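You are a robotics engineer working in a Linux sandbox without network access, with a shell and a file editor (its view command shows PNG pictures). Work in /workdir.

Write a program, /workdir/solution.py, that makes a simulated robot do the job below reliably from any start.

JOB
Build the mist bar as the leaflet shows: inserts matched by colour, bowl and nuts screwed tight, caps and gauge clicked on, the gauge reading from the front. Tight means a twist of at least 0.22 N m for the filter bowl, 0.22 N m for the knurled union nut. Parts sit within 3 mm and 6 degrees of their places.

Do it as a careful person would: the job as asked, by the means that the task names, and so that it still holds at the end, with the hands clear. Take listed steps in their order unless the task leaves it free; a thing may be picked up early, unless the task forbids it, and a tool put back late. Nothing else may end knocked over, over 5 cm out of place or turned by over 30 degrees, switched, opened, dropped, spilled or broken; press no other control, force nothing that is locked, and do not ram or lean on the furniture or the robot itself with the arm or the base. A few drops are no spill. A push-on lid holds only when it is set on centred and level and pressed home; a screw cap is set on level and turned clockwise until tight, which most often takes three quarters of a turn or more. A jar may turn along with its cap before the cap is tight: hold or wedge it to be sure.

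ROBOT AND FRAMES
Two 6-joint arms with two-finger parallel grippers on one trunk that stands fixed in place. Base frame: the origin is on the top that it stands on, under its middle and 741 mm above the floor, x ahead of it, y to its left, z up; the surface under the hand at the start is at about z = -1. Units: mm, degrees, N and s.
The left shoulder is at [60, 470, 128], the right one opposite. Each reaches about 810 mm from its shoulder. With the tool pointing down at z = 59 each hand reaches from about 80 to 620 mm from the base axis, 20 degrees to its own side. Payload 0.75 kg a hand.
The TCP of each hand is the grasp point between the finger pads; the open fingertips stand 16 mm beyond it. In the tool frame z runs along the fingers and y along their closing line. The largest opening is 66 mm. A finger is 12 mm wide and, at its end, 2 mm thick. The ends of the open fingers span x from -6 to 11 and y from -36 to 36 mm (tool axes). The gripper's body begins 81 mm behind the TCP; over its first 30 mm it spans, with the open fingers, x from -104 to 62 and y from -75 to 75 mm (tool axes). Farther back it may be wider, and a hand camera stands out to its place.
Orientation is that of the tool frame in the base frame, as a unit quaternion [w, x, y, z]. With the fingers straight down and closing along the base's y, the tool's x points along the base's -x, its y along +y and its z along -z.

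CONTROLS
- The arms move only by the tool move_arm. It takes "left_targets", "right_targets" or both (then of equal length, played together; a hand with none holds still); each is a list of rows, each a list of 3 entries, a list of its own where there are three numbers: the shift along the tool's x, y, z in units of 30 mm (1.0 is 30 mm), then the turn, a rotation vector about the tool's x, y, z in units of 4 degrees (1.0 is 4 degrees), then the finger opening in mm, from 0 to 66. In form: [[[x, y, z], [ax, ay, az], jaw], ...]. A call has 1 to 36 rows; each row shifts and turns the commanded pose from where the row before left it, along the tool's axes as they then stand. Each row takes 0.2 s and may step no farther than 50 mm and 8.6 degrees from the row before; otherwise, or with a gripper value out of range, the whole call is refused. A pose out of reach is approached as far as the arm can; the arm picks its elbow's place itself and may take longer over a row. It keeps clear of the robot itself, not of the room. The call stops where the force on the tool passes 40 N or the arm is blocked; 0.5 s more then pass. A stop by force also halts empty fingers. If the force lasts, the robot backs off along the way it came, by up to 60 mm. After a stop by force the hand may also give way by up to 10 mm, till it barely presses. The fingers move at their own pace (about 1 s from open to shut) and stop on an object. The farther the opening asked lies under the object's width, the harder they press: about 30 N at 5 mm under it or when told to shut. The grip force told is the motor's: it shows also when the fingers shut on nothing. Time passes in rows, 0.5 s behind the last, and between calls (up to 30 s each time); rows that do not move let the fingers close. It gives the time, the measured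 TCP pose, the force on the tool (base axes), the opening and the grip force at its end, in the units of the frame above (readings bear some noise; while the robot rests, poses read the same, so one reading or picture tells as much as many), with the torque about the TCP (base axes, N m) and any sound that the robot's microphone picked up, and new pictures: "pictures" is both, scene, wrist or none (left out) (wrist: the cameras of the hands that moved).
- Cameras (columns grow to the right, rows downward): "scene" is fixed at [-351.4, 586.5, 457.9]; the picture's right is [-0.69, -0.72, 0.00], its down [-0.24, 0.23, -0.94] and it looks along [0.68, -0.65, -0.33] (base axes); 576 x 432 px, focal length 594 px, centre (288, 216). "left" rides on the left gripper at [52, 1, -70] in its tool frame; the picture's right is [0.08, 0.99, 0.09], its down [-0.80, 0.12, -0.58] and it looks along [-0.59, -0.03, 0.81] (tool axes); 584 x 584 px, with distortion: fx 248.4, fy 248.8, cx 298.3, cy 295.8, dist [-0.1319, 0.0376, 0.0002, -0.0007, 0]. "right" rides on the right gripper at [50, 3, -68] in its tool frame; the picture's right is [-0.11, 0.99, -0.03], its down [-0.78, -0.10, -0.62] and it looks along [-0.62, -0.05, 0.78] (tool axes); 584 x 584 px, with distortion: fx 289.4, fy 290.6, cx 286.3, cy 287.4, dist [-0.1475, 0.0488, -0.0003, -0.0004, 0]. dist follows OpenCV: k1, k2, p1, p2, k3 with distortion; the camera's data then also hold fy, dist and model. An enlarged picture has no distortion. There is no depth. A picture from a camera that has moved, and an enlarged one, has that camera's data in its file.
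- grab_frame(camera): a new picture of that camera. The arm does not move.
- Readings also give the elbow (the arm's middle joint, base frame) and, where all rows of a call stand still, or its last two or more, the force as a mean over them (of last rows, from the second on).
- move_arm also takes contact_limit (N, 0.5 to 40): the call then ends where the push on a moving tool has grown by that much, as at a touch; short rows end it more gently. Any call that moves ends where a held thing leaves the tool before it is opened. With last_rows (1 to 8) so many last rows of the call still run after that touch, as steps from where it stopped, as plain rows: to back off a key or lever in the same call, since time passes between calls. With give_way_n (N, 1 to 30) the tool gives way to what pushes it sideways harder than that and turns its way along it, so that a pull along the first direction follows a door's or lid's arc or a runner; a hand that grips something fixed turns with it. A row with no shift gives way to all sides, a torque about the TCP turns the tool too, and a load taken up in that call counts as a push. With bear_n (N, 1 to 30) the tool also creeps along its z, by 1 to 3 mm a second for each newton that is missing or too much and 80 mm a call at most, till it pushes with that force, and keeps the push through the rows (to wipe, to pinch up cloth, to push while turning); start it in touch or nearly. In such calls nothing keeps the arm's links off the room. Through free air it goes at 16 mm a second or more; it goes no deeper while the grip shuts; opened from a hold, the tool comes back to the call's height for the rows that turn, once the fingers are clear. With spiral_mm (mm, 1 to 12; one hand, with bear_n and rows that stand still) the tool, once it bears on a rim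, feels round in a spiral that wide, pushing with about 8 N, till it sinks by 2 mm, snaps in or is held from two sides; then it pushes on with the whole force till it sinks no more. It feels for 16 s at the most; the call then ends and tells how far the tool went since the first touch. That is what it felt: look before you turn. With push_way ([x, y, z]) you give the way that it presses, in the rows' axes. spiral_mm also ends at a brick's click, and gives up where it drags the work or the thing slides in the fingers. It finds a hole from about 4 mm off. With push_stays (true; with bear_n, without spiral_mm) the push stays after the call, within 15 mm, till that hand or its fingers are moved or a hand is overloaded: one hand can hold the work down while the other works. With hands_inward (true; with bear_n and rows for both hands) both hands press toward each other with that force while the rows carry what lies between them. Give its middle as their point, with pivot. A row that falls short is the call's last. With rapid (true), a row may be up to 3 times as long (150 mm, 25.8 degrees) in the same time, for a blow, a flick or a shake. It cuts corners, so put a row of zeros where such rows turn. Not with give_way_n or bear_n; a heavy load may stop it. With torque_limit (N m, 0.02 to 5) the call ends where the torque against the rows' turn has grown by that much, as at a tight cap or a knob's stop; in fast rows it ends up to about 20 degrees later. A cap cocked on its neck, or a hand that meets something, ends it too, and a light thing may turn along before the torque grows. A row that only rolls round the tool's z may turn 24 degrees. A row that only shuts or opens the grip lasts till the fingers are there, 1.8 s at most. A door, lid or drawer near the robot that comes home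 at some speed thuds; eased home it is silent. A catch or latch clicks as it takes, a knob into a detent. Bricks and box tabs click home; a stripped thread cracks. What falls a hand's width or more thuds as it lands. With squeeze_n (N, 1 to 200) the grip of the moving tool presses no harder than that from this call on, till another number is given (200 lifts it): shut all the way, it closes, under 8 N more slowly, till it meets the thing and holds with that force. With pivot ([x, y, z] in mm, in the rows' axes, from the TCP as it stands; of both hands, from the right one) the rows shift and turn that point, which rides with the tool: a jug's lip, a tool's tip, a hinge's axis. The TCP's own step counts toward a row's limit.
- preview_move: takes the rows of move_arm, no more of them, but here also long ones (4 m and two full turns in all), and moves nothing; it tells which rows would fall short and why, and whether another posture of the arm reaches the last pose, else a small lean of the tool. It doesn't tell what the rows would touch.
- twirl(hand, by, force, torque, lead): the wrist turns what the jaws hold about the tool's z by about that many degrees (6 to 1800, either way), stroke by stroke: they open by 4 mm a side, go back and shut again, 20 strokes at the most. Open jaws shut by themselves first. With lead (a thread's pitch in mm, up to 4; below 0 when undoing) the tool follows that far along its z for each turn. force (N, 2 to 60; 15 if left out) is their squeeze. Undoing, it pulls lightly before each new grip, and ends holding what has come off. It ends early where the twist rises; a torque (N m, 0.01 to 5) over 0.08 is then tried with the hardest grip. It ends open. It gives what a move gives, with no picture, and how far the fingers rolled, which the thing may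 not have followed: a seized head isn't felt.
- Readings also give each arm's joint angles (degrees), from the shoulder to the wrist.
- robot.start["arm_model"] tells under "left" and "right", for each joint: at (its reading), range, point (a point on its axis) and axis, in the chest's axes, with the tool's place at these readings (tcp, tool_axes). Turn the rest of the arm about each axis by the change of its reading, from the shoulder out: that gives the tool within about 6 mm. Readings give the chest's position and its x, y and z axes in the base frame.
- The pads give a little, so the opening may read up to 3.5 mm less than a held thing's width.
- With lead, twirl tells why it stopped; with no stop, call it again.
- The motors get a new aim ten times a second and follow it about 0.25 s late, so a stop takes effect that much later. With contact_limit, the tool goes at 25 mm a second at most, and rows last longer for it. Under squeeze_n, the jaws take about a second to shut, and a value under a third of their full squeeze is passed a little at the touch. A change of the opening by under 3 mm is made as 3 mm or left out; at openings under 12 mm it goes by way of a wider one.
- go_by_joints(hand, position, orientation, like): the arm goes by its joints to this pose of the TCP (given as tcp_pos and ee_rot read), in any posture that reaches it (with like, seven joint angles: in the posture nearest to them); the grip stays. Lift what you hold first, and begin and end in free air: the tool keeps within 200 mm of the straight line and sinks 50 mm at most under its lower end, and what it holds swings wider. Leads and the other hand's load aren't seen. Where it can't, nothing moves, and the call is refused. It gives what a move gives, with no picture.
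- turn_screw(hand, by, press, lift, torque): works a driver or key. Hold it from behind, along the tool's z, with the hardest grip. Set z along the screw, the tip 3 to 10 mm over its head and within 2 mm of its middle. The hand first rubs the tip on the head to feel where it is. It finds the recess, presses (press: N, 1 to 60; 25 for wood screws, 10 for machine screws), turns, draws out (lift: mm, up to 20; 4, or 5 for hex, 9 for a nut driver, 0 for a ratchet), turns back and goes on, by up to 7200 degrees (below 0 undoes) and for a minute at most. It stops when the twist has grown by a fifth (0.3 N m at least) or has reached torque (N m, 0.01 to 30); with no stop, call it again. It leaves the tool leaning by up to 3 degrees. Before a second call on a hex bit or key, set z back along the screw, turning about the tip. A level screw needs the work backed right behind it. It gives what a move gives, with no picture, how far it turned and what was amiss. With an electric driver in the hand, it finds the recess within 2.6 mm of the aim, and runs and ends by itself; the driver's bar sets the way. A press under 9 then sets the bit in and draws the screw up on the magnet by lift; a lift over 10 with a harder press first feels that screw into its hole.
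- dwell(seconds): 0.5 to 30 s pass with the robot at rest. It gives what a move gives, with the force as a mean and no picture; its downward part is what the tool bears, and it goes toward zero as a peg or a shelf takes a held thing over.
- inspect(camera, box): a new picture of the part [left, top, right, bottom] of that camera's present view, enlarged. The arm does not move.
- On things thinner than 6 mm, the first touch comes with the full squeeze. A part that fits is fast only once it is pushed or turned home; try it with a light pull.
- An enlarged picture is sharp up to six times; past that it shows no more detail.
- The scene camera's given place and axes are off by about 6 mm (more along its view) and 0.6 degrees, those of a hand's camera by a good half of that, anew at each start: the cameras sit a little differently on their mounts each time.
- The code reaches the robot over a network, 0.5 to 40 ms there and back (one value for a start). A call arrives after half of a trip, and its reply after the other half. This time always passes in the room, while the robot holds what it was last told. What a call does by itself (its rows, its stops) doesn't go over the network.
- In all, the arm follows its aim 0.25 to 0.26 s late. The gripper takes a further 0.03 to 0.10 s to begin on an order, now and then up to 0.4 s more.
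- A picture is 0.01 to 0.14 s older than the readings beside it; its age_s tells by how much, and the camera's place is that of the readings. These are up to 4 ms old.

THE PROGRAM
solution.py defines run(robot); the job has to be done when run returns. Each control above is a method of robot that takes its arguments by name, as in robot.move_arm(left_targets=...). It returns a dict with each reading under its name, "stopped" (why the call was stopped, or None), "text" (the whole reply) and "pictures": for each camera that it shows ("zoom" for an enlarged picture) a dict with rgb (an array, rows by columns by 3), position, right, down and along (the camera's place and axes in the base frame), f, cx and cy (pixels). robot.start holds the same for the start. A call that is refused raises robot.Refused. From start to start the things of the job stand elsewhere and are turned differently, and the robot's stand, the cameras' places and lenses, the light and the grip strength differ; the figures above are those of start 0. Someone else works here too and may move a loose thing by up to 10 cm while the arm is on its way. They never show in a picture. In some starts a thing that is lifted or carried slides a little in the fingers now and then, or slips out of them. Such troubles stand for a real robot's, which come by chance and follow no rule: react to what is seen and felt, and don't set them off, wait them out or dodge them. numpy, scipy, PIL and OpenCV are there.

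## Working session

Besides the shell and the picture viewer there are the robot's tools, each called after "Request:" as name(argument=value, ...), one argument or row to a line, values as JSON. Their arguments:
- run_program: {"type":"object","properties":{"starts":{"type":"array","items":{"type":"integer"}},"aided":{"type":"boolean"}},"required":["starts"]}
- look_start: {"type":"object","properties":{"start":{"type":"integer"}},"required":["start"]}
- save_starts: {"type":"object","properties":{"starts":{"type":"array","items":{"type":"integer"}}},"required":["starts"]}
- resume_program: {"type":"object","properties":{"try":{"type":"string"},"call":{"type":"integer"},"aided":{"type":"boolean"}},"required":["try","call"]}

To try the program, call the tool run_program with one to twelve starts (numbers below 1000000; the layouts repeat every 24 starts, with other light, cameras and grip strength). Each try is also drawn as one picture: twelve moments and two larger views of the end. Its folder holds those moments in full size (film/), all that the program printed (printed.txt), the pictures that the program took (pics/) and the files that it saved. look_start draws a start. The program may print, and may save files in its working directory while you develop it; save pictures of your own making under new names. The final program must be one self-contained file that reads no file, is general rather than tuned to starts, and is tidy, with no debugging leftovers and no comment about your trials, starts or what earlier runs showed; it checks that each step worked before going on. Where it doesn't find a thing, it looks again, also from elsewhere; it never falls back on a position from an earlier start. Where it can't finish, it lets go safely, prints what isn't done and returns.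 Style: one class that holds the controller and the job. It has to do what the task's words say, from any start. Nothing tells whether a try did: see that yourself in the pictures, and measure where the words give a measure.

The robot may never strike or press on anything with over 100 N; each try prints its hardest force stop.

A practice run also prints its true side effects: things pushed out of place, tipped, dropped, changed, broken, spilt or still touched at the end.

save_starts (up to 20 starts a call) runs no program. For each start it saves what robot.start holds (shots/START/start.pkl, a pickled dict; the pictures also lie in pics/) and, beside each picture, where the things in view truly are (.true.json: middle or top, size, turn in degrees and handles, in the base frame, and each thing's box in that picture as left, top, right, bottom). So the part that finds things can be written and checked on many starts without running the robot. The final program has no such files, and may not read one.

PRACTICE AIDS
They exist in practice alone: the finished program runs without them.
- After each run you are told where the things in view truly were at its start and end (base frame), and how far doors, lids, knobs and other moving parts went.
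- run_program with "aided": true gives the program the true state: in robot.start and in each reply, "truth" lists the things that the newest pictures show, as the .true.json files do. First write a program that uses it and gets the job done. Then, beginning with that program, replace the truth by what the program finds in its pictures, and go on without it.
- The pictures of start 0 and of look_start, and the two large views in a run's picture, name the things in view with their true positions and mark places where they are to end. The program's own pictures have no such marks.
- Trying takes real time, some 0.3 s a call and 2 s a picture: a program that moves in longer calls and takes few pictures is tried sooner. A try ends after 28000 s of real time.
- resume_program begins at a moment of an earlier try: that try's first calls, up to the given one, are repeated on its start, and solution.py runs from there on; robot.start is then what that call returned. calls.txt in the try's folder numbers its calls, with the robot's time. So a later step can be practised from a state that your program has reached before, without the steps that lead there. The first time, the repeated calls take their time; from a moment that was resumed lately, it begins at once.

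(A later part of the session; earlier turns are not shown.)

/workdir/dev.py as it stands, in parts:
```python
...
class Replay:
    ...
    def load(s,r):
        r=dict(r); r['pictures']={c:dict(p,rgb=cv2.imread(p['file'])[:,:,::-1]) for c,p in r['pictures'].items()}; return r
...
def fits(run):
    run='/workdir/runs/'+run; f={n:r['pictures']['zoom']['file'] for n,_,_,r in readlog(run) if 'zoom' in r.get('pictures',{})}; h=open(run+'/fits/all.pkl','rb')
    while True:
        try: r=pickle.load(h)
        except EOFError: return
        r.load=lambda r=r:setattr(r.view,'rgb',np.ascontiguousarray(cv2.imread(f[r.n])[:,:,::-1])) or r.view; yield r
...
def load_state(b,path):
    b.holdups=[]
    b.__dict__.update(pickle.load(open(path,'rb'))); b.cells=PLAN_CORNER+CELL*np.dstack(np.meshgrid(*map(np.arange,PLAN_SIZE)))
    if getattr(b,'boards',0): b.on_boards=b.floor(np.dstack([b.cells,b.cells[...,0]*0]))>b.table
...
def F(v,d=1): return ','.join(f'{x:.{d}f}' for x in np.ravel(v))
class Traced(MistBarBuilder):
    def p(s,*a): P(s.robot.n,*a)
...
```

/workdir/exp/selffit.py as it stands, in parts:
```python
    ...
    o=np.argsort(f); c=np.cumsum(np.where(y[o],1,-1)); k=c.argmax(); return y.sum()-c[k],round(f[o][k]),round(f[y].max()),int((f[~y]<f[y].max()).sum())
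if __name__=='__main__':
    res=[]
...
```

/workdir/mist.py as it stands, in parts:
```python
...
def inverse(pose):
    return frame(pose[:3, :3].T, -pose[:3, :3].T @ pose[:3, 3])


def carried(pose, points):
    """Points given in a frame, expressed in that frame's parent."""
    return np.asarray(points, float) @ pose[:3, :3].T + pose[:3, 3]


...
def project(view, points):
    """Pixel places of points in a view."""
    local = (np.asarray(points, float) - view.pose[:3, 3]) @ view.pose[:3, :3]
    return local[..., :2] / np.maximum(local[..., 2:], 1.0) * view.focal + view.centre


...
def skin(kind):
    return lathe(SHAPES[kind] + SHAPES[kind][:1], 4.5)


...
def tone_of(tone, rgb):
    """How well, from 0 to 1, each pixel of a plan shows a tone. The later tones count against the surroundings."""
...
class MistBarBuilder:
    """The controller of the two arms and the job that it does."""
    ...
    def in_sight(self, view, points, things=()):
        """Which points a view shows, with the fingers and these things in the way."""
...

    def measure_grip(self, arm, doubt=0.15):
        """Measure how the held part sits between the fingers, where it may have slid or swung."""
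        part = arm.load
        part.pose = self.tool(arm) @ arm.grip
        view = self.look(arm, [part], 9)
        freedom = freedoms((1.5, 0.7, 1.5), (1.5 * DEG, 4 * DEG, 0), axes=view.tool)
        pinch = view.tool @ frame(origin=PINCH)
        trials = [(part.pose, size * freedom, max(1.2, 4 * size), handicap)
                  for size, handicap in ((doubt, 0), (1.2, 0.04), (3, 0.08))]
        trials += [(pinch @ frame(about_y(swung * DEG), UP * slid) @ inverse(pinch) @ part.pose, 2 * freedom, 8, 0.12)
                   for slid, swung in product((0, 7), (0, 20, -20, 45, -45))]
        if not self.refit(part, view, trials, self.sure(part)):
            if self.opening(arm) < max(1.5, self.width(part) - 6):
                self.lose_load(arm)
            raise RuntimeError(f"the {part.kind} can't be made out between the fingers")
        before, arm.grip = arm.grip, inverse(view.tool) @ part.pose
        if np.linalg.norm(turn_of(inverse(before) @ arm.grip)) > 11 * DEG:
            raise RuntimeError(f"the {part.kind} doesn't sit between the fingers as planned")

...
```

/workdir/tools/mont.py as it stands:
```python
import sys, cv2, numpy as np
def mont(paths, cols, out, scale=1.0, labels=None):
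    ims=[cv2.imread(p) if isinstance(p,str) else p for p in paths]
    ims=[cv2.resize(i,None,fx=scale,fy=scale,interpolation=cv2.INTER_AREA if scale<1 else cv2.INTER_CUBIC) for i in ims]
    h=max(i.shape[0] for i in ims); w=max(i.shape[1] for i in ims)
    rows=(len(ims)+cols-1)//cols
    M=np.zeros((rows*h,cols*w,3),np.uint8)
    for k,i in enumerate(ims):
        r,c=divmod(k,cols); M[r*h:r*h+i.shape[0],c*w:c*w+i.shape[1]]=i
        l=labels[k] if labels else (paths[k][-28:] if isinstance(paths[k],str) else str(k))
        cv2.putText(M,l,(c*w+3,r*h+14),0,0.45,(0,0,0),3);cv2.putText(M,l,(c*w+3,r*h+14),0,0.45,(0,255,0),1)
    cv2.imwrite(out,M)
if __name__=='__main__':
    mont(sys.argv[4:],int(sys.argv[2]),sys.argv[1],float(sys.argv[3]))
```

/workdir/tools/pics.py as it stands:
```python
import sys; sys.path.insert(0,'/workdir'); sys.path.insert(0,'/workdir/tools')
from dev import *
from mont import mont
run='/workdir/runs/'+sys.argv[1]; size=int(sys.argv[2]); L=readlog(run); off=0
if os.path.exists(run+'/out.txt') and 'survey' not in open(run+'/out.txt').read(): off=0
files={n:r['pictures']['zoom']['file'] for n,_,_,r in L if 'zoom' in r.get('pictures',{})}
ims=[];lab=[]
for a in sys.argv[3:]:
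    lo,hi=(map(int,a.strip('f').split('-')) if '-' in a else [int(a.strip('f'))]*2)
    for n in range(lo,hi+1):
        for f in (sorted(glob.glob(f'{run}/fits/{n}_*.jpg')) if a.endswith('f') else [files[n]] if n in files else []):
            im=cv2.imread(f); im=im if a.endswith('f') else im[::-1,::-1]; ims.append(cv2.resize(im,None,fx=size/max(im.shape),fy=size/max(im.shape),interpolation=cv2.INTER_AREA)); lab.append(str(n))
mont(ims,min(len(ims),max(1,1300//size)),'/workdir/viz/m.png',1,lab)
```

Request:
run_program(
  starts=[112,116,117,118,119,120,121,122],
)

```text
start 112: the program ran to its end; ended at 226 s after 88 calls; force stops 0; side effects: none; picture: runs/066_start112/film.png
truly, at the start (base frame, mm): filter seal middle [216.0, 402.0, 16.0], turned 55.0 degrees; filter screen middle [383.0, 48.0, 21.0], turned -143.0 degrees; flow insert middle [163.0, -299.0, 16.0], turned 143.0 degrees; riser tube middle [43.0, -279.0, 26.0], turned -139.0 degrees; flow insert middle [162.0, -203.0, 16.0], turned -90.0 degrees; riser tube middle [331.0, 55.0, 26.0], turned -42.0 degrees; flow insert middle [171.0, -244.0, 16.0], turned -80.0 degrees; riser tube middle [535.0, -252.0, 26.0], turned 13.0 degrees; filter bowl middle [289.0, 386.0, 31.0], turned -15.0 degrees; pressure gauge middle [220.0, 244.0, 11.0], turned 43.0 degrees; knurled union nut middle [271.0, -202.0, 12.0], turned -31.0 degrees; mist cap middle [232.0, -205.0, 13.0], turned 166.0 degrees; knurled union nut middle [286.0, -253.0, 12.0], turned -84.0 degrees; mist cap middle [220.0, -238.0, 13.0], turned -100.0 degrees; knurled union nut middle [273.0, -314.0, 12.0], turned 81.0 degrees; mist cap middle [208.0, -289.0, 13.0], turned -107.0 degrees
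truly, at the end (base frame, mm): filter seal middle [327.0, 96.0, -1.0], turned 117.0 degrees; filter screen middle [383.0, 48.0, 21.0], turned -143.0 degrees; flow insert middle [163.0, -299.0, 16.0], turned 143.0 degrees; riser tube middle [43.0, -279.0, 26.0], turned -139.0 degrees; flow insert middle [162.0, -203.0, 16.0], turned -90.0 degrees; riser tube middle [331.0, 55.0, 26.0], turned -42.0 degrees; flow insert middle [171.0, -244.0, 16.0], turned -80.0 degrees; riser tube middle [535.0, -252.0, 26.0], turned 13.0 degrees; filter bowl middle [291.0, 386.0, 31.0], turned -15.0 degrees; pressure gauge middle [220.0, 244.0, 11.0], turned 43.0 degrees; knurled union nut middle [271.0, -202.0, 12.0], turned -31.0 degrees; mist cap middle [232.0, -205.0, 13.0], turned 166.0 degrees; knurled union nut middle [286.0, -253.0, 12.0], turned -84.0 degrees; mist cap middle [220.0, -238.0, 13.0], turned -100.0 degrees; knurled union nut middle [273.0, -314.0, 12.0], turned 81.0 degrees; mist cap middle [208.0, -289.0, 13.0], turned -107.0 degrees
Setback: the seal slipped out of the fingers
Setback: the seal can't be taken where it was seen
Setback: the seal can't be taken where it was seen
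Setback: the seal can't be taken where it was seen

start 116: the program ran to its end; ended at 1477 s after 1160 calls; force stops 0; side effects: none; picture: runs/066_start116/film.png
truly, at the start (base frame, mm): filter seal middle [285.0, 370.0, 22.0], turned 14.0 degrees; filter screen middle [394.0, -60.0, 28.0], turned -176.0 degrees; flow insert middle [286.0, -323.0, 22.0], turned -45.0 degrees; riser tube middle [251.0, -437.0, 33.0], turned -47.0 degrees; flow insert middle [239.0, -198.0, 22.0], turned -81.0 degrees; flow insert middle [265.0, -270.0, 22.0], turned 177.0 degrees; riser tube middle [540.0, -276.0, 33.0], turned -74.0 degrees; filter bowl middle [503.0, 456.0, 22.0], turned 180.0 degrees; pressure gauge middle [440.0, 283.0, 17.0], turned 110.0 degrees; knurled union nut middle [360.0, -144.0, 18.0], turned 18.0 degrees; mist cap middle [297.0, -210.0, 19.0], turned -10.0 degrees; knurled union nut middle [368.0, -220.0, 18.0], turned -155.0 degrees; mist cap middle [325.0, -251.0, 19.0], turned 59.0 degrees; knurled union nut middle [404.0, -294.0, 18.0], turned -69.0 degrees; mist cap middle [329.0, -311.0, 19.0], turned 2.0 degrees; outlet parts board middle [340.0, -240.0, 9.0], turned -68.0 degrees
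truly, at the end (base frame, mm): filter seal middle [274.0, 153.0, 51.0], turned -14.0 degrees; filter screen middle [275.0, 153.0, 76.0], turned -162.0 degrees; riser tube middle [282.0, -89.0, 95.0], turned -10.0 degrees; flow insert middle [280.0, -30.0, 62.0], turned -77.0 degrees; riser tube middle [280.0, -30.0, 95.0], turned 113.0 degrees; flow insert middle [282.0, -89.0, 62.0], turned -168.0 degrees; riser tube middle [278.0, 29.0, 95.0], turned -52.0 degrees; filter bowl middle [275.0, 153.0, 83.0], turned -140.0 degrees; pressure gauge middle [277.0, 88.0, 67.0], turned -88.0 degrees; knurled union nut middle [278.0, 29.0, 61.0], turned -163.0 degrees; mist cap middle [282.0, -89.0, 129.0], turned 52.0 degrees; knurled union nut middle [280.0, -30.0, 61.0], turned -125.0 degrees; mist cap middle [278.0, 29.0, 129.0], turned -155.0 degrees; knurled union nut middle [282.0, -89.0, 61.0], turned -32.0 degrees; mist cap middle [280.0, -30.0, 129.0], turned -32.0 degrees; filter parts board middle [337.0, 352.0, 14.0], turned -65.0 degrees
A bowl is tight at 0.86 N m.
A nut is tight at 0.41 N m.
A nut is tight at 0.43 N m.
A nut is tight at 0.46 N m.
The mist bar is built.

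start 117: the program ran to its end; ended at 1655 s after 1359 calls; force stops 0; side effects: none; picture: runs/066_start117/film.png
truly, at the start (base frame, mm): filter seal middle [267.0, 392.0, 21.0], turned -179.0 degrees; filter screen middle [349.0, 97.0, 27.0], turned -30.0 degrees; flow insert middle [38.0, -187.0, 21.0], turned -102.0 degrees; riser tube middle [360.0, -12.0, 32.0], turned 64.0 degrees; flow insert middle [142.0, -129.0, 21.0], turned 93.0 degrees; riser tube middle [231.0, 18.0, 32.0], turned -129.0 degrees; flow insert middle [90.0, -158.0, 21.0], turned -174.0 degrees; riser tube middle [402.0, -108.0, 32.0], turned -81.0 degrees; filter bowl middle [358.0, 389.0, 37.0], turned 159.0 degrees; pressure gauge middle [332.0, 184.0, 16.0], turned -81.0 degrees; knurled union nut middle [210.0, -234.0, 17.0], turned -158.0 degrees; mist cap middle [168.0, -165.0, 18.0], turned 71.0 degrees; knurled union nut middle [153.0, -267.0, 17.0], turned -159.0 degrees; mist cap middle [125.0, -213.0, 18.0], turned -63.0 degrees; knurled union nut middle [86.0, -287.0, 17.0], turned 59.0 degrees; mist cap middle [55.0, -237.0, 18.0], turned -40.0 degrees
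truly, at the end (base frame, mm): filter seal middle [283.0, 135.0, 51.0], turned 151.0 degrees; filter screen middle [283.0, 135.0, 78.0], turned -35.0 degrees; riser tube middle [253.0, -54.0, 98.0], turned 91.0 degrees; riser tube middle [262.0, 8.0, 98.0], turned 172.0 degrees; riser tube middle [243.0, -114.0, 98.0], turned -63.0 degrees; filter bowl middle [283.0, 135.0, 85.0], turned 112.0 degrees; pressure gauge middle [272.0, 68.0, 68.0], turned -99.0 degrees; knurled union nut middle [243.0, -115.0, 62.0], turned -16.0 degrees; mist cap middle [253.0, -54.0, 133.0], turned 16.0 degrees; knurled union nut middle [253.0, -54.0, 62.0], turned 10.0 degrees; mist cap middle [243.0, -114.0, 133.0], turned -78.0 degrees; knurled union nut middle [262.0, 7.0, 62.0], turned -130.0 degrees; mist cap middle [262.0, 8.0, 133.0], turned -65.0 degrees; filter parts board middle [307.0, 351.0, 12.0], turned -92.0 degrees; outlet parts board middle [132.0, -232.0, 8.0], turned -151.0 degrees
A bowl is tight at 0.43 N m.
A nut is tight at 0.38 N m.
Setback: the nut doesn't sit between the fingers as planned
A nut is tight at 0.49 N m.
A nut is tight at 0.40 N m.
The mist bar is built.

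start 118: the program ran to its end; ended at 1390 s after 1121 calls; force stops 0; side effects: none; picture: runs/066_start118/film.png
truly, at the start (base frame, mm): filter seal middle [263.0, -264.0, 17.0], turned -125.0 degrees; filter screen middle [15.0, -178.0, 22.0], turned -5.0 degrees; flow insert middle [373.0, 125.0, 17.0], turned -170.0 degrees; riser tube middle [117.0, 298.0, 27.0], turned -42.0 degrees; flow insert middle [281.0, 61.0, 17.0], turned -37.0 degrees; riser tube middle [98.0, 153.0, 27.0], turned 56.0 degrees; flow insert middle [327.0, 93.0, 17.0], turned 116.0 degrees; riser tube middle [-11.0, 116.0, 27.0], turned 153.0 degrees; filter bowl middle [190.0, -290.0, 32.0], turned -126.0 degrees; pressure gauge middle [172.0, -204.0, 29.0], turned -48.0 degrees; knurled union nut middle [217.0, 155.0, 13.0], turned -94.0 degrees; mist cap middle [252.0, 109.0, 13.0], turned -155.0 degrees; knurled union nut middle [256.0, 176.0, 13.0], turned 179.0 degrees; mist cap middle [291.0, 133.0, 13.0], turned 7.0 degrees; knurled union nut middle [322.0, 209.0, 13.0], turned 34.0 degrees; mist cap middle [338.0, 164.0, 13.0], turned -42.0 degrees
truly, at the end (base frame, mm): filter seal middle [111.0, -130.0, 45.0], turned -96.0 degrees; flow insert middle [140.0, -12.0, 56.0], turned 159.0 degrees; riser tube middle [167.0, 101.0, 89.0], turned -84.0 degrees; flow insert middle [154.0, 44.0, 56.0], turned -60.0 degrees; riser tube middle [154.0, 44.0, 89.0], turned 46.0 degrees; flow insert middle [167.0, 101.0, 56.0], turned 95.0 degrees; riser tube middle [140.0, -12.0, 89.0], turned 78.0 degrees; filter bowl middle [112.0, -130.0, 76.0], turned 64.0 degrees; pressure gauge middle [127.0, -68.0, 61.0], turned 77.0 degrees; knurled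 union nut middle [168.0, 101.0, 55.0], turned -156.0 degrees; mist cap middle [154.0, 44.0, 122.0], turned 176.0 degrees; knurled union nut middle [154.0, 44.0, 55.0], turned 148.0 degrees; mist cap middle [140.0, -12.0, 122.0], turned -30.0 degrees; knurled union nut middle [140.0, -12.0, 55.0], turned 22.0 degrees; mist cap middle [167.0, 101.0, 122.0], turned 9.0 degrees; filter parts board middle [217.0, -235.0, 8.0], turned 102.0 degrees
A bowl is tight at 0.86 N m.
A nut is tight at 0.38 N m.
A nut is tight at 0.40 N m.
A nut is tight at 0.44 N m.
The mist bar is built.

start 119: the program ran to its end; ended at 1425 s after 1123 calls; force stops 0; side effects: none; picture: runs/066_start119/film.png
truly, at the start (base frame, mm): filter seal middle [193.0, 294.0, 16.0], turned -80.0 degrees; filter screen middle [471.0, 270.0, 23.0], turned 166.0 degrees; flow insert middle [331.0, -436.0, 16.0], turned -128.0 degrees; riser tube middle [196.0, -435.0, 28.0], turned -73.0 degrees; flow insert middle [290.0, -314.0, 16.0], turned -58.0 degrees; riser tube middle [439.0, -233.0, 39.0], turned -29.0 degrees; flow insert middle [310.0, -375.0, 16.0], turned 29.0 degrees; filter bowl middle [290.0, 263.0, 27.0], turned 7.0 degrees; pressure gauge middle [319.0, 90.0, 11.0], turned -178.0 degrees; knurled union nut middle [400.0, -272.0, 12.0], turned -29.0 degrees; mist cap middle [358.0, -271.0, 12.0], turned -38.0 degrees; knurled union nut middle [434.0, -334.0, 12.0], turned 131.0 degrees; mist cap middle [365.0, -347.0, 12.0], turned 36.0 degrees; knurled union nut middle [442.0, -389.0, 12.0], turned 28.0 degrees; mist cap middle [380.0, -428.0, 12.0], turned 90.0 degrees; thumb nut middle [239.0, 678.0, 104.0], turned -88.0 degrees
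truly, at the end (base frame, mm): filter seal middle [276.0, 35.0, 48.0], turned -90.0 degrees; filter screen middle [276.0, 35.0, 76.0], turned 132.0 degrees; riser tube middle [284.0, -237.0, 99.0], turned -39.0 degrees; riser tube middle [280.0, -104.0, 99.0], turned -2.0 degrees; riser tube middle [282.0, -171.0, 99.0], turned -34.0 degrees; filter bowl middle [276.0, 35.0, 85.0], turned 106.0 degrees; pressure gauge middle [278.0, -38.0, 67.0], turned -88.0 degrees; knurled union nut middle [280.0, -104.0, 60.0], turned -59.0 degrees; mist cap middle [284.0, -237.0, 137.0], turned 21.0 degrees; knurled union nut middle [282.0, -171.0, 60.0], turned 85.0 degrees; mist cap middle [280.0, -104.0, 137.0], turned 33.0 degrees; knurled union nut middle [284.0, -237.0, 60.0], turned -3.0 degrees; mist cap middle [282.0, -171.0, 137.0], turned 136.0 degrees; thumb nut middle [239.0, 678.0, 104.0], turned -88.0 degrees; pump cover middle [238.0, 736.0, 84.0], turned -88.0 degrees; outlet parts board middle [396.0, -347.0, 2.0], turned -72.0 degrees
A bowl is tight at 0.51 N m.
A nut is tight at 0.41 N m.
A nut is tight at 0.49 N m.
A nut is tight at 0.47 N m.
Setback: the cap isn't felt between the fingers
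The mist bar is built.

start 120: the program ran to its end; ended at 1558 s after 1249 calls; force stops 0; side effects: none; picture: runs/066_start120/film.png
truly, at the start (base frame, mm): filter seal middle [212.0, 324.0, 23.0], turned -161.0 degrees; filter screen middle [427.0, 164.0, 29.0], turned 101.0 degrees; flow insert middle [198.0, -338.0, 23.0], turned -68.0 degrees; riser tube middle [351.0, -60.0, 34.0], turned -122.0 degrees; flow insert middle [246.0, -218.0, 23.0], turned -67.0 degrees; riser tube middle [154.0, -38.0, 34.0], turned 45.0 degrees; flow insert middle [211.0, -279.0, 23.0], turned -130.0 degrees; riser tube middle [528.0, -280.0, 34.0], turned -96.0 degrees; filter bowl middle [295.0, 355.0, 33.0], turned -109.0 degrees; pressure gauge middle [319.0, 146.0, 18.0], turned -30.0 degrees; knurled union nut middle [345.0, -241.0, 19.0], turned 122.0 degrees; mist cap middle [282.0, -235.0, 19.0], turned -11.0 degrees; knurled union nut middle [325.0, -311.0, 19.0], turned -35.0 degrees; mist cap middle [274.0, -293.0, 19.0], turned 137.0 degrees; knurled union nut middle [312.0, -372.0, 19.0], turned 91.0 degrees; mist cap middle [241.0, -348.0, 19.0], turned -161.0 degrees
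truly, at the end (base frame, mm): filter seal middle [269.0, 90.0, 53.0], turned 169.0 degrees; riser tube middle [271.0, -101.0, 99.0], turned -90.0 degrees; flow insert middle [271.0, -101.0, 64.0], turned -69.0 degrees; riser tube middle [270.0, -40.0, 99.0], turned 28.0 degrees; flow insert middle [272.0, -163.0, 64.0], turned -132.0 degrees; riser tube middle [272.0, -163.0, 99.0], turned 45.0 degrees; filter bowl middle [269.0, 90.0, 86.0], turned -116.0 degrees; pressure gauge middle [270.0, 22.0, 70.0], turned -89.0 degrees; knurled union nut middle [270.0, -39.0, 63.0], turned -174.0 degrees; mist cap middle [271.0, -101.0, 135.0], turned -56.0 degrees; knurled union nut middle [271.0, -101.0, 63.0], turned 29.0 degrees; mist cap middle [272.0, -163.0, 135.0], turned 171.0 degrees; knurled union nut middle [272.0, -163.0, 63.0], turned 168.0 degrees; mist cap middle [270.0, -40.0, 135.0], turned -138.0 degrees; thumb nut middle [241.0, 742.0, 112.0], turned -89.0 degrees; outlet parts board middle [293.0, -297.0, 9.0], turned -102.0 degrees
A bowl is tight at 0.38 N m.
A nut is tight at 0.40 N m.
A nut is tight at 0.41 N m.
A nut is tight at 0.44 N m.
The mist bar is built.

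start 121: the program ran to its end; ended at 1837 s after 1444 calls; force stops 0; side effects: none; picture: runs/066_start121/film.png
truly, at the start (base frame, mm): filter seal middle [488.0, -421.0, 19.0], turned 153.0 degrees; filter screen middle [627.0, -98.0, 26.0], turned 55.0 degrees; flow insert middle [438.0, 355.0, 19.0], turned -145.0 degrees; riser tube middle [522.0, 219.0, 31.0], turned 57.0 degrees; flow insert middle [427.0, 230.0, 19.0], turned 141.0 degrees; riser tube middle [227.0, 130.0, 31.0], turned -74.0 degrees; flow insert middle [432.0, 292.0, 19.0], turned 84.0 degrees; riser tube middle [534.0, 172.0, 31.0], turned -122.0 degrees; filter bowl middle [402.0, -404.0, 30.0], turned 23.0 degrees; pressure gauge middle [369.0, -162.0, 14.0], turned 69.0 degrees; knurled union nut middle [319.0, 240.0, 15.0], turned -53.0 degrees; mist cap middle [359.0, 239.0, 16.0], turned 180.0 degrees; knurled union nut middle [334.0, 316.0, 15.0], turned 177.0 degrees; mist cap middle [385.0, 288.0, 16.0], turned 53.0 degrees; knurled union nut middle [311.0, 366.0, 15.0], turned 163.0 degrees; mist cap middle [384.0, 371.0, 16.0], turned 117.0 degrees
truly, at the end (base frame, mm): filter seal middle [418.0, -142.0, 51.0], turned -173.0 degrees; riser tube middle [411.0, 125.0, 100.0], turned 34.0 degrees; flow insert middle [413.0, 60.0, 64.0], turned 124.0 degrees; riser tube middle [412.0, 60.0, 100.0], turned 95.0 degrees; flow insert middle [411.0, 124.0, 64.0], turned 57.0 degrees; riser tube middle [414.0, -6.0, 100.0], turned -145.0 degrees; filter bowl middle [417.0, -142.0, 87.0], turned -174.0 degrees; pressure gauge middle [416.0, -71.0, 69.0], turned 92.0 degrees; knurled union nut middle [414.0, -6.0, 62.0], turned -111.0 degrees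; mist cap middle [414.0, -6.0, 138.0], turned -28.0 degrees; knurled union nut middle [411.0, 125.0, 62.0], turned 153.0 degrees; mist cap middle [412.0, 60.0, 138.0], turned -109.0 degrees; knurled union nut middle [412.0, 60.0, 62.0], turned -102.0 degrees; mist cap middle [411.0, 125.0, 138.0], turned 94.0 degrees; outlet parts board middle [344.0, 300.0, 5.0], turned 85.0 degrees; filter parts board middle [461.0, -367.0, 10.0], turned 71.0 degrees
A bowl is tight at 0.51 N m.
A nut is tight at 0.42 N m.
A nut is tight at 0.41 N m.
A nut is tight at 0.38 N m.
Setback: the cap sits askew
Setback: the cap isn't where it was seen
The mist bar is built.

start 122: the program ran to its end; ended at 1483 s after 1211 calls; force stops 0; side effects: none; picture: runs/066_start122/film.png
truly, at the start (base frame, mm): filter seal middle [111.0, 304.0, 15.0], turned 55.0 degrees; filter screen middle [155.0, 65.0, 21.0], turned -98.0 degrees; flow insert middle [165.0, -351.0, 15.0], turned -159.0 degrees; riser tube middle [326.0, -366.0, 35.0], turned 80.0 degrees; flow insert middle [161.0, -238.0, 15.0], turned -90.0 degrees; riser tube middle [353.0, -437.0, 26.0], turned -68.0 degrees; flow insert middle [163.0, -295.0, 15.0], turned 166.0 degrees; riser tube middle [105.0, -130.0, 26.0], turned -48.0 degrees; filter bowl middle [195.0, 344.0, 24.0], turned 117.0 degrees; pressure gauge middle [184.0, 223.0, 28.0], turned 138.0 degrees; knurled union nut middle [266.0, -224.0, 12.0], turned -18.0 degrees; mist cap middle [221.0, -235.0, 12.0], turned 73.0 degrees; knurled union nut middle [263.0, -294.0, 12.0], turned 101.0 degrees; mist cap middle [219.0, -280.0, 12.0], turned 5.0 degrees; knurled union nut middle [265.0, -354.0, 12.0], turned 49.0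 degrees; mist cap middle [215.0, -364.0, 12.0], turned -83.0 degrees
truly, at the end (base frame, mm): filter seal middle [266.0, 93.0, 44.0], turned 94.0 degrees; riser tube middle [255.0, -146.0, 88.0], turned 115.0 degrees; riser tube middle [258.0, -88.0, 88.0], turned -23.0 degrees; riser tube middle [261.0, -29.0, 88.0], turned -69.0 degrees; filter bowl middle [266.0, 93.0, 76.0], turned 112.0 degrees; pressure gauge middle [263.0, 29.0, 60.0], turned -93.0 degrees; knurled union nut middle [260.0, -30.0, 54.0], turned -60.0 degrees; mist cap middle [261.0, -29.0, 122.0], turned 34.0 degrees; knurled union nut middle [258.0, -88.0, 54.0], turned 91.0 degrees; mist cap middle [258.0, -88.0, 122.0], turned 57.0 degrees; knurled union nut middle [255.0, -147.0, 54.0], turned 35.0 degrees; mist cap middle [255.0, -146.0, 122.0], turned -22.0 degrees; thumb nut middle [276.0, 754.0, 101.0], turned -93.0 degrees; outlet parts board middle [243.0, -292.0, 3.0], turned -88.0 degrees; pump cover middle [279.0, 809.0, 82.0], turned -93.0 degrees; cracked roller middle [267.0, 791.0, 55.0], turned -93.0 degrees
A bowl is tight at 0.43 N m.
A nut is tight at 0.39 N m.
A nut is tight at 0.39 N m.
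A nut is tight at 0.41 N m.
The mist bar is built.
```

```bash
cd /workdir; tail -22 runs/066_start112/out.txt | cut -c1-170; for r in 117 119 121; do grep -B7 -A1 SETBACK runs/066_start$r/out.txt | cut -c1-190; done; python3 tools/pics.py 066_start112 420 76-88
```

```text
75 SETBACK RuntimeError('the seal slipped out of the fingers')
79   neck filter 0.35 d 1.2,-0.1,0.8 r 0.0,0.0 at 290.7,146.9,-6.0 
79   fitted seal 0.40 d 0.8,2.5,3.9 r 0.0,-0.2 at 291.0,148.3,35.3 #0 [0.40,0.42]
79 recovered []
79 STEP seal 0 144s
79 SETBACK RuntimeError("the seal can't be taken where it was seen")
82   neck filter 0.34 d -0.2,0.2,0.0 r 0.0,0.0 at 290.9,146.9,-6.1 
82   fitted seal 0.40 d 0.8,2.5,3.6 r 0.1,-0.1 at 291.3,148.3,35.4 #0 [0.40,0.42]
82 recovered []
82 STEP seal 0 178s
82 SETBACK RuntimeError("the seal can't be taken where it was seen")
85   neck filter 0.34 d -0.1,0.1,0.2 r 0.0,0.0 at 291.0,146.9,-6.3 
85   fitted seal 0.41 d 0.8,2.5,3.6 r 0.1,-0.1 at 291.4,148.3,35.2 #0 [0.41,0.42]
85 recovered []
85 STEP seal 0 210s
85 SETBACK RuntimeError("the seal can't be taken where it was seen")
88   neck filter 0.34 d -0.1,-0.1,-0.1 r 0.0,0.0 at 291.0,146.8,-6.2 
88   fitted seal 0.39 d 0.8,2.5,3.7 r 0.3,-0.2 at 291.3,148.1,35.2 #0 [0.39,0.39]
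88 recovered []
88 STEP seal 0 234s
88 SETBACK RuntimeError("the seal can't be taken where it was seen")
88 END 16 250s clock 225.7
720   neck port 0.41 d -0.4,-0.4,0.1 r 0.0,0.0 at 257.9,-54.7,-1.9 
720   sight_neck riser 0.54 d -0.0,-0.0,-0.0 r 0.1,0.0 at 257.1,-54.5,63.6 
721   grip nut 0.50 d 0.0,0.0,0.0 r 0.0,0.0 at 268.5,-26.9,155.1 #0 [0.50,0.50,0.50]
724   grip nut 0.45 d 0.0,0.0,0.0 r 0.0,0.0 at 256.8,-54.5,137.6 #0 [0.45,0.45,0.45]
728   press 11.7/3 6.6/2 2.0/3 0.4/3 0.4/-0 xy 0.6,0.4
736   press 33.1/4 29.7/4 28.5/14 28.4/7 26.2/17 26.2/11 26.1/10 26.5/-4 xy -0.8,-0.0
738   grip nut 0.48 d 1.0,0.0,-0.8 r 1.1,14.5 at 256.1,-57.0,112.5 #1 [0.10,0.48,0.48]
738 SETBACK RuntimeError("the nut doesn't sit between the fingers as planned")
751   press 20.6/3 17.5/4 14.5/4 11.3/4 7.4/3 4.8/3 2.9/4 0.6/4 0.5/11 0.5/14 0.5/-1 xy 0.0,0.0
913   unsettled screw -0.0,-0.2,1.0 0.1,0.0,-0.1 F -5,-5,1
946   tighten 0/-0.01 11/0.05 24/0.06 35/0.11 47/0.03 59/0.08 70/0.41 72/0.37 73/0.54 drift 0.3 o 33.2>33.2 drag 0.07
950   fitted nut 0.36 d 1.0,0.2,-0.5 r -0.8,1.0 at 277.9,-240.0,50.1 #0 [0.36,0.37]
951 STEP cap 2 1101s
951   plan right 0  0s
953   locate cap 0.58 d 0.6,-0.0,1.5 r 0.1,0.3 at 352.5,-273.6,-1.4 #0 [0.58,0.41]
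958   shut -19.4 15.4
958 SETBACK RuntimeError("the cap isn't felt between the fingers")
960 recovered ['insert', 'riser', 'nut']
1203   neck port 0.51 d 2.8,-1.1,-1.0 r 0.0,0.0 at 412.8,-2.1,-5.0 
1205   neck port 0.48 d 0.2,-0.1,-0.2 r 0.0,0.0 at 412.9,-2.3,-4.8 
1205   sight_neck riser 0.59 d -0.1,-0.0,0.0 r 0.0,-0.1 at 413.1,-2.3,63.8 
1206   grip cap 0.69 d 0.1,0.0,-0.2 r -0.2,0.0 at 404.1,25.6,155.1 #0 [0.69,0.68,0.68]
1210   grip cap 0.68 d 0.0,0.0,0.0 r 0.0,0.0 at 413.2,-2.3,143.2 #0 [0.68,0.68,0.68]
1224   press 16.8/5 14.5/4 12.1/4 10.3/6 7.7/5 6.7/-1 6.7/5 0.6/-3 0.5/7 1.9/-6 0.4/-1 0.8/-6 0.3/0 0.2/18 2.2/5 xy -0.5,0.7
1228   fitted cap 0.74 d 2.2,-2.8,1.9 r -0.2,-0.1 at 416.1,-3.0,127.2 #0 [0.74,0.74]
1228 SETBACK RuntimeError('the cap sits askew')
1231   neck port 0.35 d 0.3,0.5,-1.7 r 0.0,0.0 at 411.7,-2.2,-3.5 
--
1273   fitted cap 0.66 d 0.5,0.1,1.5 r -0.2,-0.0 at 413.2,-1.1,126.8 #0 [0.66,0.69]
1291   ! None snap
1292   press 5.2/-7 2.4/3 1.5/10 1.4/10 1.3/12 1.2/6 0.8/11 0.6/11 0.6/18 0.6/21 -0.1/25 0.6/-6 xy 0.3,-0.9
1295   fitted cap 0.66 d 1.1,-0.2,1.7 r -0.0,0.1 at 412.9,-1.5,125.7 #0 [0.66,0.65]
1295 STEP cap 3 1525s
1295   plan left 0  0s
1298   locate cap 0.01 d 0.0,0.0,0.0 r 0.0,0.0 at 379.9,291.7,3.5 #0 [0.01,0.02,0.02 0.03] NO
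1298 SETBACK RuntimeError("the cap isn't where it was seen")
1299 recovered ['insert', 'riser', 'nut']
```

View /workdir/viz/m.png

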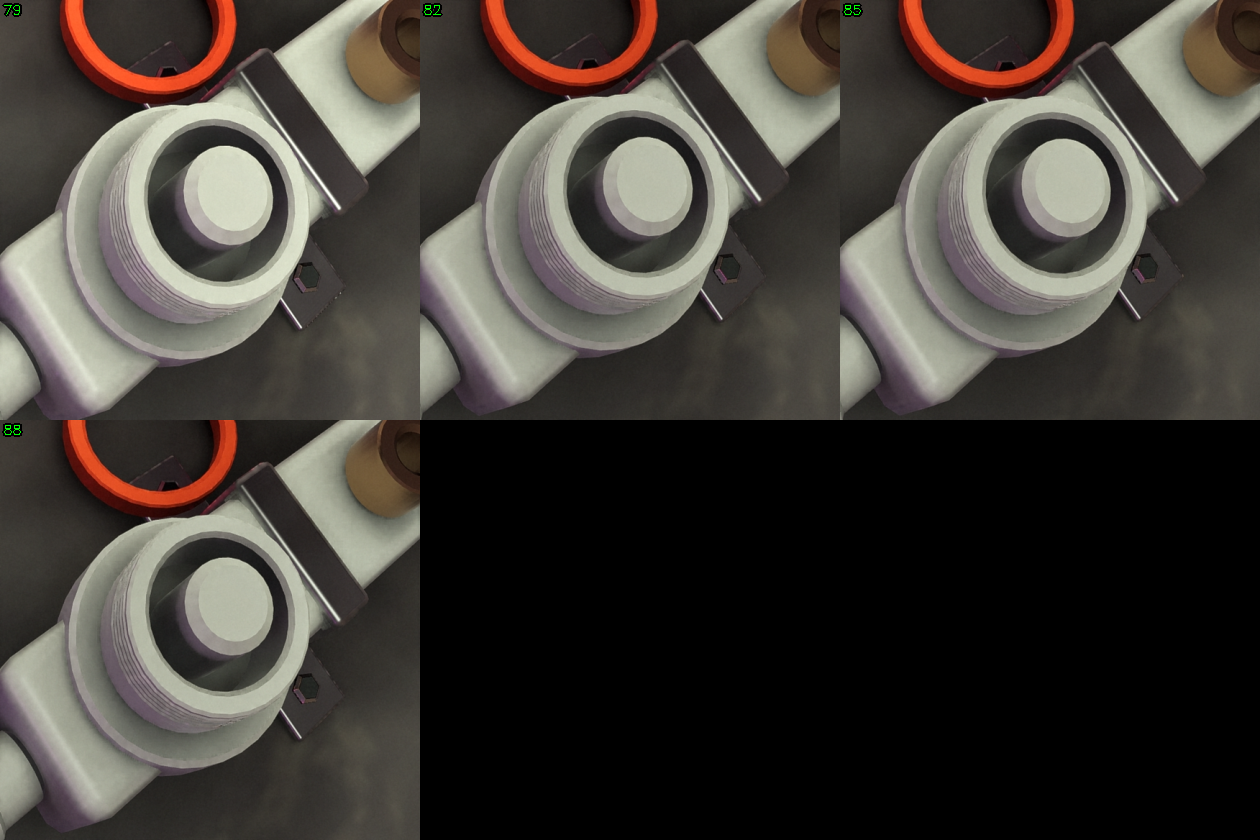

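```bash
cd /workdir && sed -n '/^def skin/,$p' src/20_shape.py; sed -n '/def in_sight/,/^    def [a-h]/p' src/50_outline.py | head -40; sed -n '160,276p' src/60_search.py
```

```text
def skin(kind):
    return lathe(SHAPES[kind] + SHAPES[kind][:1], 4.5)


def finger_corners(jaw, side):
    """The corners of each section of a finger, in the tool frame."""
    return np.array([[(x, side * (jaw / 2 + y), z) for x in (back - 0.5, front + 0.5) for y in (inner, outer)]
                     for z, back, front, inner, outer in FINGER])


def tone_of(tone, rgb):
    """How well, from 0 to 1, each pixel of a plan shows a tone. The later tones count against the surroundings."""
    red, green, blue = cv2.split(rgb.astype(np.float32))

    def standing_out(values, size):
        return cv2.morphologyEx(cv2.blur(values, (2, 2)), cv2.MORPH_TOPHAT, np.ones((size, size), np.uint8))

    measure, low, high = {
        "red": (lambda: (red - green - 0.6 * np.abs(green - blue)) / (red + 40), 0.13, 0.3),
        "green": (lambda: (green - np.maximum(red, blue)) / (green + 40), 0.06, 0.22),
        "blue": (lambda: (np.minimum(blue, 2 * green) - red) / (blue + 40), 0.17, 0.36),
        "pale": (lambda: red, 125, 170),
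        "white": (lambda: standing_out(np.log(np.minimum(blue, 1.2 * red) + 20), 21), 0.25, 0.65),
        "yellow": (lambda: standing_out(np.minimum(red, green) - blue - np.maximum(0, red - green), 13), 10, 50),
        "dark": (lambda: standing_out(-np.log(np.maximum(np.maximum(red, green), blue) + 20), 21), 0.1, 0.8),
        "dot": (lambda: cv2.dilate(standing_out(-np.minimum(red, green), 5), np.ones((3, 3))), 12, 60),
    }[tone]
    return np.clip((measure() - low) / (high - low), 0, 1)


def stencil(kind, scale, tilt, yaw):
    """A filter that answers to a part's shape on the plan: its inside less the band around it."""
    radii, heights = np.array(SHAPES[kind]).T * scale
    x, y = np.meshgrid(*[np.arange(-22, 23) * CELL] * 2)
    if abs(np.cos(tilt)) > 0.5:
        outside = np.hypot(x, y) - radii.max()
        if radii.min() > 0:
            outside = np.maximum(outside, radii.min() - 1 - np.hypot(x, y))
        inside = outside < 0
    else:
        along, across = x * np.cos(yaw) + y * np.sin(yaw), y * np.cos(yaw) - x * np.sin(yaw)
        outside = np.maximum(np.abs(along) - heights.max() / 2, np.abs(across) - 0.9 * radii.max())
        inside = (outside < 0) & (np.abs(along) >= (21 * scale if kind == "screen" else 0))
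    band = (outside > 2) & (outside < 10)
    return (inside / inside.sum() - 0.8 * band / band.sum()).astype(np.float32)


def peaks(values, count, least):
    """Rows and columns of the highest local peaks."""
    rows, columns = np.nonzero((values >= cv2.dilate(values, np.ones((13, 13)))) & (values > least))
    order = np.argsort(-values[rows, columns])[:count]
    return list(zip(rows[order], columns[order]))
    def in_sight(self, view, points, things=()):
        """Which points a view shows, with the fingers and these things in the way."""
        free = self.free_mask(view)
        column, row = np.clip(project(view, points).round(), 0, np.array(free.shape[::-1]) - 1).astype(int).T
        seen = free[row, column] > 0
        if len(things):
            near = points[seen, None]
            probes = near + unit(view.pose[:3, 3] - near) * (0.6 + np.arange(24)[:, None] ** 1.5 * 0.7)
            seen[seen] = np.min([self.distance_to(thing, probes).min(1) for thing in things], 0) > -0.2
        return seen

    def edge_scans(self, view, points, tangents, reach):
        return False

    def placed(self, but=None):
        """The necks, and the parts that rest at a known place."""
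        held = [arm.load for arm in self.arms.values()] + [but]
        return self.necks + [part for part in self.parts
                             if part.pose is not None and not any(part is other for other in held)]

    @staticmethod
    def resting_freedom(part, shift, yaw, lean=0.0):
        """How a resting part's pose may be off: one that lies may also be turned, and one that stands may lean."""
        x, y, z = part.pose[:3, 2]
        return freedoms(shift, (0, 0.6 * yaw, yaw) if abs(z) < 0.9 else (lean, lean, 0), axes=about_z(np.arctan2(y, x)))

    def doubt(self, guess):
        """What counts against a guess: that it doesn't stand, and that such a part was missed there before."""
        misses = sum(np.linalg.norm(self.middle(guess) - place) < 15 for kind, place in self.misses if kind == guess.kind)
        return min(0.2, 0.03 * misses ** 2) + 0.06 * (guess.pose[2, 2] < 0.9)

    def weigh(self, views, guess):
        """Fit a guess to the views and note how much it is worth."""
        best = self.best_views(views, self.middle(guess))
        score = self.fit([guess], best, self.resting_freedom(guess, (4, 4, 4), 0.2), (8, 4, 2))
        guess.worth = score + 0.3 * guess.likeness - 0.08 * (len(best) < 2) - self.doubt(guess)
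        return guess

    def confirm(self, guess, rivals):
        """Whether a closer picture bears out a doubtful guess, in its own pose or that of a rival at the same place."""
        place = self.middle(guess)
        view = self.look(self.point_at(place, 150, 0, 0), [guess], 16)
        upright = [self.resting(guess.kind, guess.tone, 0, 0, np.r_[place[:2], self.floor(place)] + offset)
                   for offset in circle(6, 0, np.arange(5) * 72 * DEG)]
        trials = [(other.pose, self.resting_freedom(other, (4, 4, 2), 0.15, 0.01), 8, self.doubt(other))
                  for other in rivals + upright]
        return self.refit(guess, view, trials + self.leaning(guess), 0.31 if guess.kind in GREY else 0.4)

    def take_stock(self, views, place, distance):
        """Look around a place in these views for the parts that are missing: first for standing ones, then for any."""
        def missing():
            return {(part.kind, part.tone): part for part in self.parts if part.pose is None}

        def wanted(guess):
            return (guess.kind, guess.tone) in missing() and not any(self.overlap(guess, thing) for thing in self.placed())

        found, region = [], np.linalg.norm(self.cells - place[:2], axis=2) < distance
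        region &= np.any([np.linalg.norm(self.cells - arm.shoulder[:2], axis=2) < 730 for arm in self.arms.values()], 0)
        for tilts, looks in ((slice(1), 0), (slice(1, None), 8)):
            found += [self.weigh(views, guess) for kind, tone in missing() for tilt in RESTS[kind][tilts]
                      for guess in self.guesses(views, region, kind, tone, tilt * DEG) if wanted(guess)]
            for guess in sorted(found, key=lambda guess: -guess.worth):
                if wanted(guess) and looks and 0.28 < guess.worth <= 0.58:
                    rivals = [other for other in found if (other.kind, other.tone) == (guess.kind, guess.tone)
                              and np.linalg.norm(self.middle(other) - self.middle(guess)) < 18]
                    for other in rivals:
                        other.worth = 0
                    guess.worth, looks = float(self.confirm(guess, rivals)), looks - 1
                if wanted(guess) and guess.worth > 0.58:
                    missing()[guess.kind, guess.tone].pose = guess.pose

    def point_at(self, place, distance, lean, sway):
        """Point the nearer hand at a place, from this distance or from as much farther as keeps it clear."""
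        arm = min(self.arms.values(), key=lambda arm: np.linalg.norm(arm.shoulder - place))
        x, y, _ = place - arm.shoulder
        lean += np.interp(np.hypot(x, y), (150, 450, 650), (-14, 0, 24))
        rotation = self.outlook(arm, -arm.side * np.arctan2(y, x) / DEG, 0, 0, lean, sway)[:3, :3]
        poses = [frame(rotation, place - rotation @ (10 - 0.15 * back, 0, back)) for back in np.arange(distance, 480, 40)]
        arm.jaw, obstacles = 66.0, self.obstacles()
        clear = (pose for pose in poses if self.clearance(arm, self.reachable(arm, pose), arm.jaw, obstacles) > 20)
        self.travel(arm, next(clear, poses[-1]))
        return arm

    def look_around(self, place, span):
        """Views of a patch of the bench from three sides."""
        rim = place + circle(span, 20, np.arange(12) * np.pi / 6)
        views = [self.snap(self.point_at(place, 1.8 * span, *slant), rim) for slant in ((0, 20), (18, 0), (0, -20))]
        self.lay_out(views)
        return views

    def survey(self):
        """Picture the bench from above, calibrate the arms and find the bar, the furniture and the parts."""
        for arm in self.arms.values():
            self.swing(arm, [self.reachable(arm, self.raised(self.tool(arm), TRAVEL_HEIGHT)), self.parking(arm)])
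        for change in np.array([(0, 0, 0, 0, 0), (8, -25, 30, 3, 0), (-7, -45, -30, 5, 0)]):
            for arm in self.arms.values():
                arm.jaw = 0.0
                for outlook in SURVEY + change:
                    self.swing(arm, [self.reachable(arm, self.outlook(arm, *outlook))])
                    self.survey_views.append(self.snap(arm))
                self.swing(arm, [self.parking(arm)])
            if self.calibrate() < 1.0:
                levels = self.landmarks[:, 2]
                self.table = float(np.median(levels[np.abs(levels + 4) < 12]))
                self.lay_out(self.survey_views)
                if self.find_bar(self.survey_views):
                    break
        else:
            raise RuntimeError("the bar isn't found")
        self.find_furniture(self.survey_views)
        self.lay_out(self.survey_views)
        views, self.survey_views, self.matches = self.survey_views, [], {}
        for board in self.boards[::-1]:
            views += self.look_around(board.pose[:3, 3], 135)
        self.take_stock(views, self.necks[2].pose[:3, 3], 640)

    def search(self, kind):
        """Look for missing parts of a kind: around where one was seen last, then all over the bench."""
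        def missing():
            return any(part.kind == kind and part.pose is None for part in self.parts)

        last = [place * (1, 1, 0) for missed, place in self.misses if missed == kind][-1:]
        ring = [place + offset for place in last for offset in circle(170, 0, np.arange(4) * np.pi / 2)]
        bench = [carried(self.necks[2].pose, (x, y, 0)) for x in (0, 240, -260, 470, -520) for y in (-130, 130)]
        for place, span in [(place, 135) for place in last] + [(place, 195) for place in ring + bench]:
            if missing():
                self.take_stock(self.look_around(place, span), place, span + 50)
        if missing():
            raise LookupError(f"a {kind} isn't found")
```

```bash
cd /workdir && nproc && cat > tools/t_tone.py <<'E'
import sys; sys.path.insert(0,'/workdir')
from dev import *
import collections, multiprocessing as mp
def one(run):
    out=[]
    try:
        b=MistBarBuilder.__new__(MistBarBuilder); load_state(b,f'/workdir/runs/{run}/end.pkl')
        for r in fits(run):
            t=r.things[0]
            if r.who not in('fitted','locate','confirm','measure_grip') or (r.who=='measure_grip' and r.n%3): continue
            if r.score<.18: continue
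            b.scale=r.scale; v=r.load(); v.arm=min(b.arms.values(),key=lambda a:np.abs(inverse(v.tool)@v.pose-a.mount).sum()) if not hasattr(v,'arm') else v.arm
            pts=carried(t.pose,skin(t.kind)*b.scale); seen=b.in_sight(v,pts,[t]+r.hiding)
            c,w=project(v,pts[seen]).round().astype(int).T; rgb=v.rgb[w,c].astype(np.float32)
            out.append((run,r.n,r.who,t.kind,t.tone,r.score,rgb))
    except Exception as e: print(run,repr(e)[:80])
    return out
if __name__=='__main__':
    runs=[r.split('/')[-3] for r in sorted(glob.glob('/workdir/runs/0[4-6]*/fits/all.pkl'))]
    with mp.Pool(6) as p: R=sum(p.map(one,runs),[])
    pickle.dump(R,open('/workdir/state/tones.pkl','wb')); print(len(R))
E
time python3 tools/t_tone.py
```

```text
2
2612
real	0m22.575s
user	0m41.094s
sys	0m2.308s
```

```bash
cd /workdir && python3 - <<'E'
from dev import *
import collections
R=pickle.load(open('state/tones.pkl','rb'))
def m(tone,rgb):
    if not len(rgb): return -1
    r,g,b=rgb.T
    if tone in('red','green','blue'): return tone_of(tone,rgb[None]).mean()
    if tone=='yellow': return np.clip(((g-b)/(g+40)-.15)/.2,0,1).mean()
    return np.median(rgb.max(1))/255
S=collections.defaultdict(list)
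for run,n,who,kind,tone,sc,rgb in R: S[kind,tone,who=='confirm'].append((m(tone,rgb),run[:3]+run[9:],n,who[:3],round(sc,2),len(rgb)))
for k in sorted(S):
    v=sorted(S[k]); 
    if k[2]: v=[x for x in v if x[4]>.31]
    if v: print(k,len(v),F(np.percentile([x[0] for x in v],[5,50,95,100]),2),'|',' '.join(f'{x[0]:.2f}:{x[1]}/{x[2]}{x[3]}{x[4]}n{x[5]}' for x in v[:6 if k[0]=='seal' else 3]))
E
```

```text
Traceback (most recent call last):
  File "<stdin>", line 12, in <module>
TypeError: '<' not supported between instances of 'NoneType' and 'str'
```

```bash
cd /workdir && cat > /tmp/t.py <<'E'
import sys; sys.path.insert(0,'/workdir')
from dev import *
import collections
R=pickle.load(open('state/tones.pkl','rb'))
def m(tone,rgb):
    if not len(rgb): return -1
    r,g,b=rgb.T
    if tone in('red','green','blue'): return tone_of(tone,rgb[None]).mean()
    if tone=='yellow': return np.clip(((g-b)/(g+40)-.15)/.2,0,1).mean()
    return np.median(rgb.max(1))/255
S=collections.defaultdict(list)
for run,n,who,kind,tone,sc,rgb in R:
    if tone: S[kind,tone,who=='confirm'].append((m(tone,rgb),run[:3]+'_'+run[9:],n,who[:3],round(float(sc),2),len(rgb)))
for k in sorted(S):
    v=sorted(S[k]); 
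    if k[2]: v=[x for x in v if x[4]>.31]
    if v: print(k,len(v),F(np.percentile([x[0] for x in v],[5,50,95,100]),2),'|',' '.join(f'{x[0]:.2f}:{x[1]}/{x[2]}{x[3]}{x[4]}n{x[5]}' for x in (v[::-1] if k[0]=='nut' else v)[:6 if k[0]=='seal' else 3]))
E
python3 /tmp/t.py
```

```text
('bowl', 'blue', False) 199 0.43,0.84,0.96,1.00 | 0.33:048_45/152loc0.56n302 0.34:046_35/148loc0.51n316 0.36:066_118/165loc0.56n317
('bowl', 'blue', True) 4 0.78,0.88,0.92,0.92 | 0.76:066_122/64con0.54n295 0.87:043_27/192con0.55n285 0.90:048_37/66con0.59n276
('cap', 'yellow', False) 389 0.85,0.95,0.98,1.00 | 0.77:066_116/1067fit0.72n58 0.80:066_122/1067fit0.68n62 0.80:066_122/1052fit0.67n62
('cap', 'yellow', True) 46 0.87,0.98,0.98,0.98 | 0.62:049_49/68con0.35n54 0.66:043_25/71con0.51n58 0.84:043_26/68con0.47n57
('gauge', 'white', False) 193 0.24,0.38,0.79,0.99 | 0.21:046_31/1278loc0.56n151 0.21:062_103/77loc0.36n151 0.21:066_120/1216loc0.59n147
('gauge', 'white', True) 18 0.19,0.45,0.70,0.98 | 0.18:062_103/134con0.34n171 0.19:062_103/143con0.39n166 0.30:049_49/1130con0.44n171
('insert', 'blue', False) 147 0.58,0.74,0.97,0.99 | 0.00:058_51/282loc0.51n56 0.48:049_49/334loc0.51n72 0.55:041_32/268loc0.59n56
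('insert', 'blue', True) 4 0.66,0.81,0.96,0.96 | 0.66:055_48/266con0.51n68 0.67:049_48/266con0.54n67 0.94:058_51/291con0.53n67
('insert', 'green', False) 109 0.63,0.76,0.88,0.92 | 0.53:043_28/327mea0.5n44 0.56:048_44/438mea0.49n44 0.59:046_34/387mea0.57n47
('insert', 'red', False) 118 0.79,0.90,0.96,0.97 | 0.70:043_25/371loc0.5n57 0.73:043_27/349loc0.57n56 0.74:046_31/383loc0.47n58
('nut', 'dark', False) 414 0.15,0.24,0.35,0.45 | 0.45:043_25/553loc0.54n106 0.43:043_25/827loc0.49n126 0.43:043_25/981loc0.38n88
('riser', 'white', False) 332 0.48,0.72,0.95,1.00 | 0.38:048_47/498mea0.46n111 0.40:066_119/462loc0.6n120 0.42:048_47/447loc0.59n129
('riser', 'white', True) 1 0.51,0.51,0.51,0.51 | 0.51:046_40/71con0.6n130
('screen', 'white', False) 168 0.24,0.50,0.70,0.81 | 0.18:049_52/134loc0.23n177 0.21:049_52/154loc0.25n168 0.22:049_52/159loc0.26n179
('screen', 'white', True) 1 0.75,0.75,0.75,0.75 | 0.75:048_46/136con0.32n143
('seal', 'red', False) 183 0.69,0.89,0.96,0.98 | 0.00:046_30/83fit0.58n33 0.00:046_30/86fit0.57n31 0.00:046_30/89fit0.6n33 0.00:046_30/92fit0.67n28 0.00:066_112/79fit0.4n90 0.00:066_112/82fit0.4n90
('seal', 'red', True) 13 0.52,0.63,0.87,0.88 | 0.50:048_47/64con0.72n149 0.54:046_41/329con0.32n161 0.60:045_50/97con0.68n149 0.61:045_50/106con0.68n149 0.61:045_50/115con0.68n149 0.62:043_25/64con0.71n157
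```

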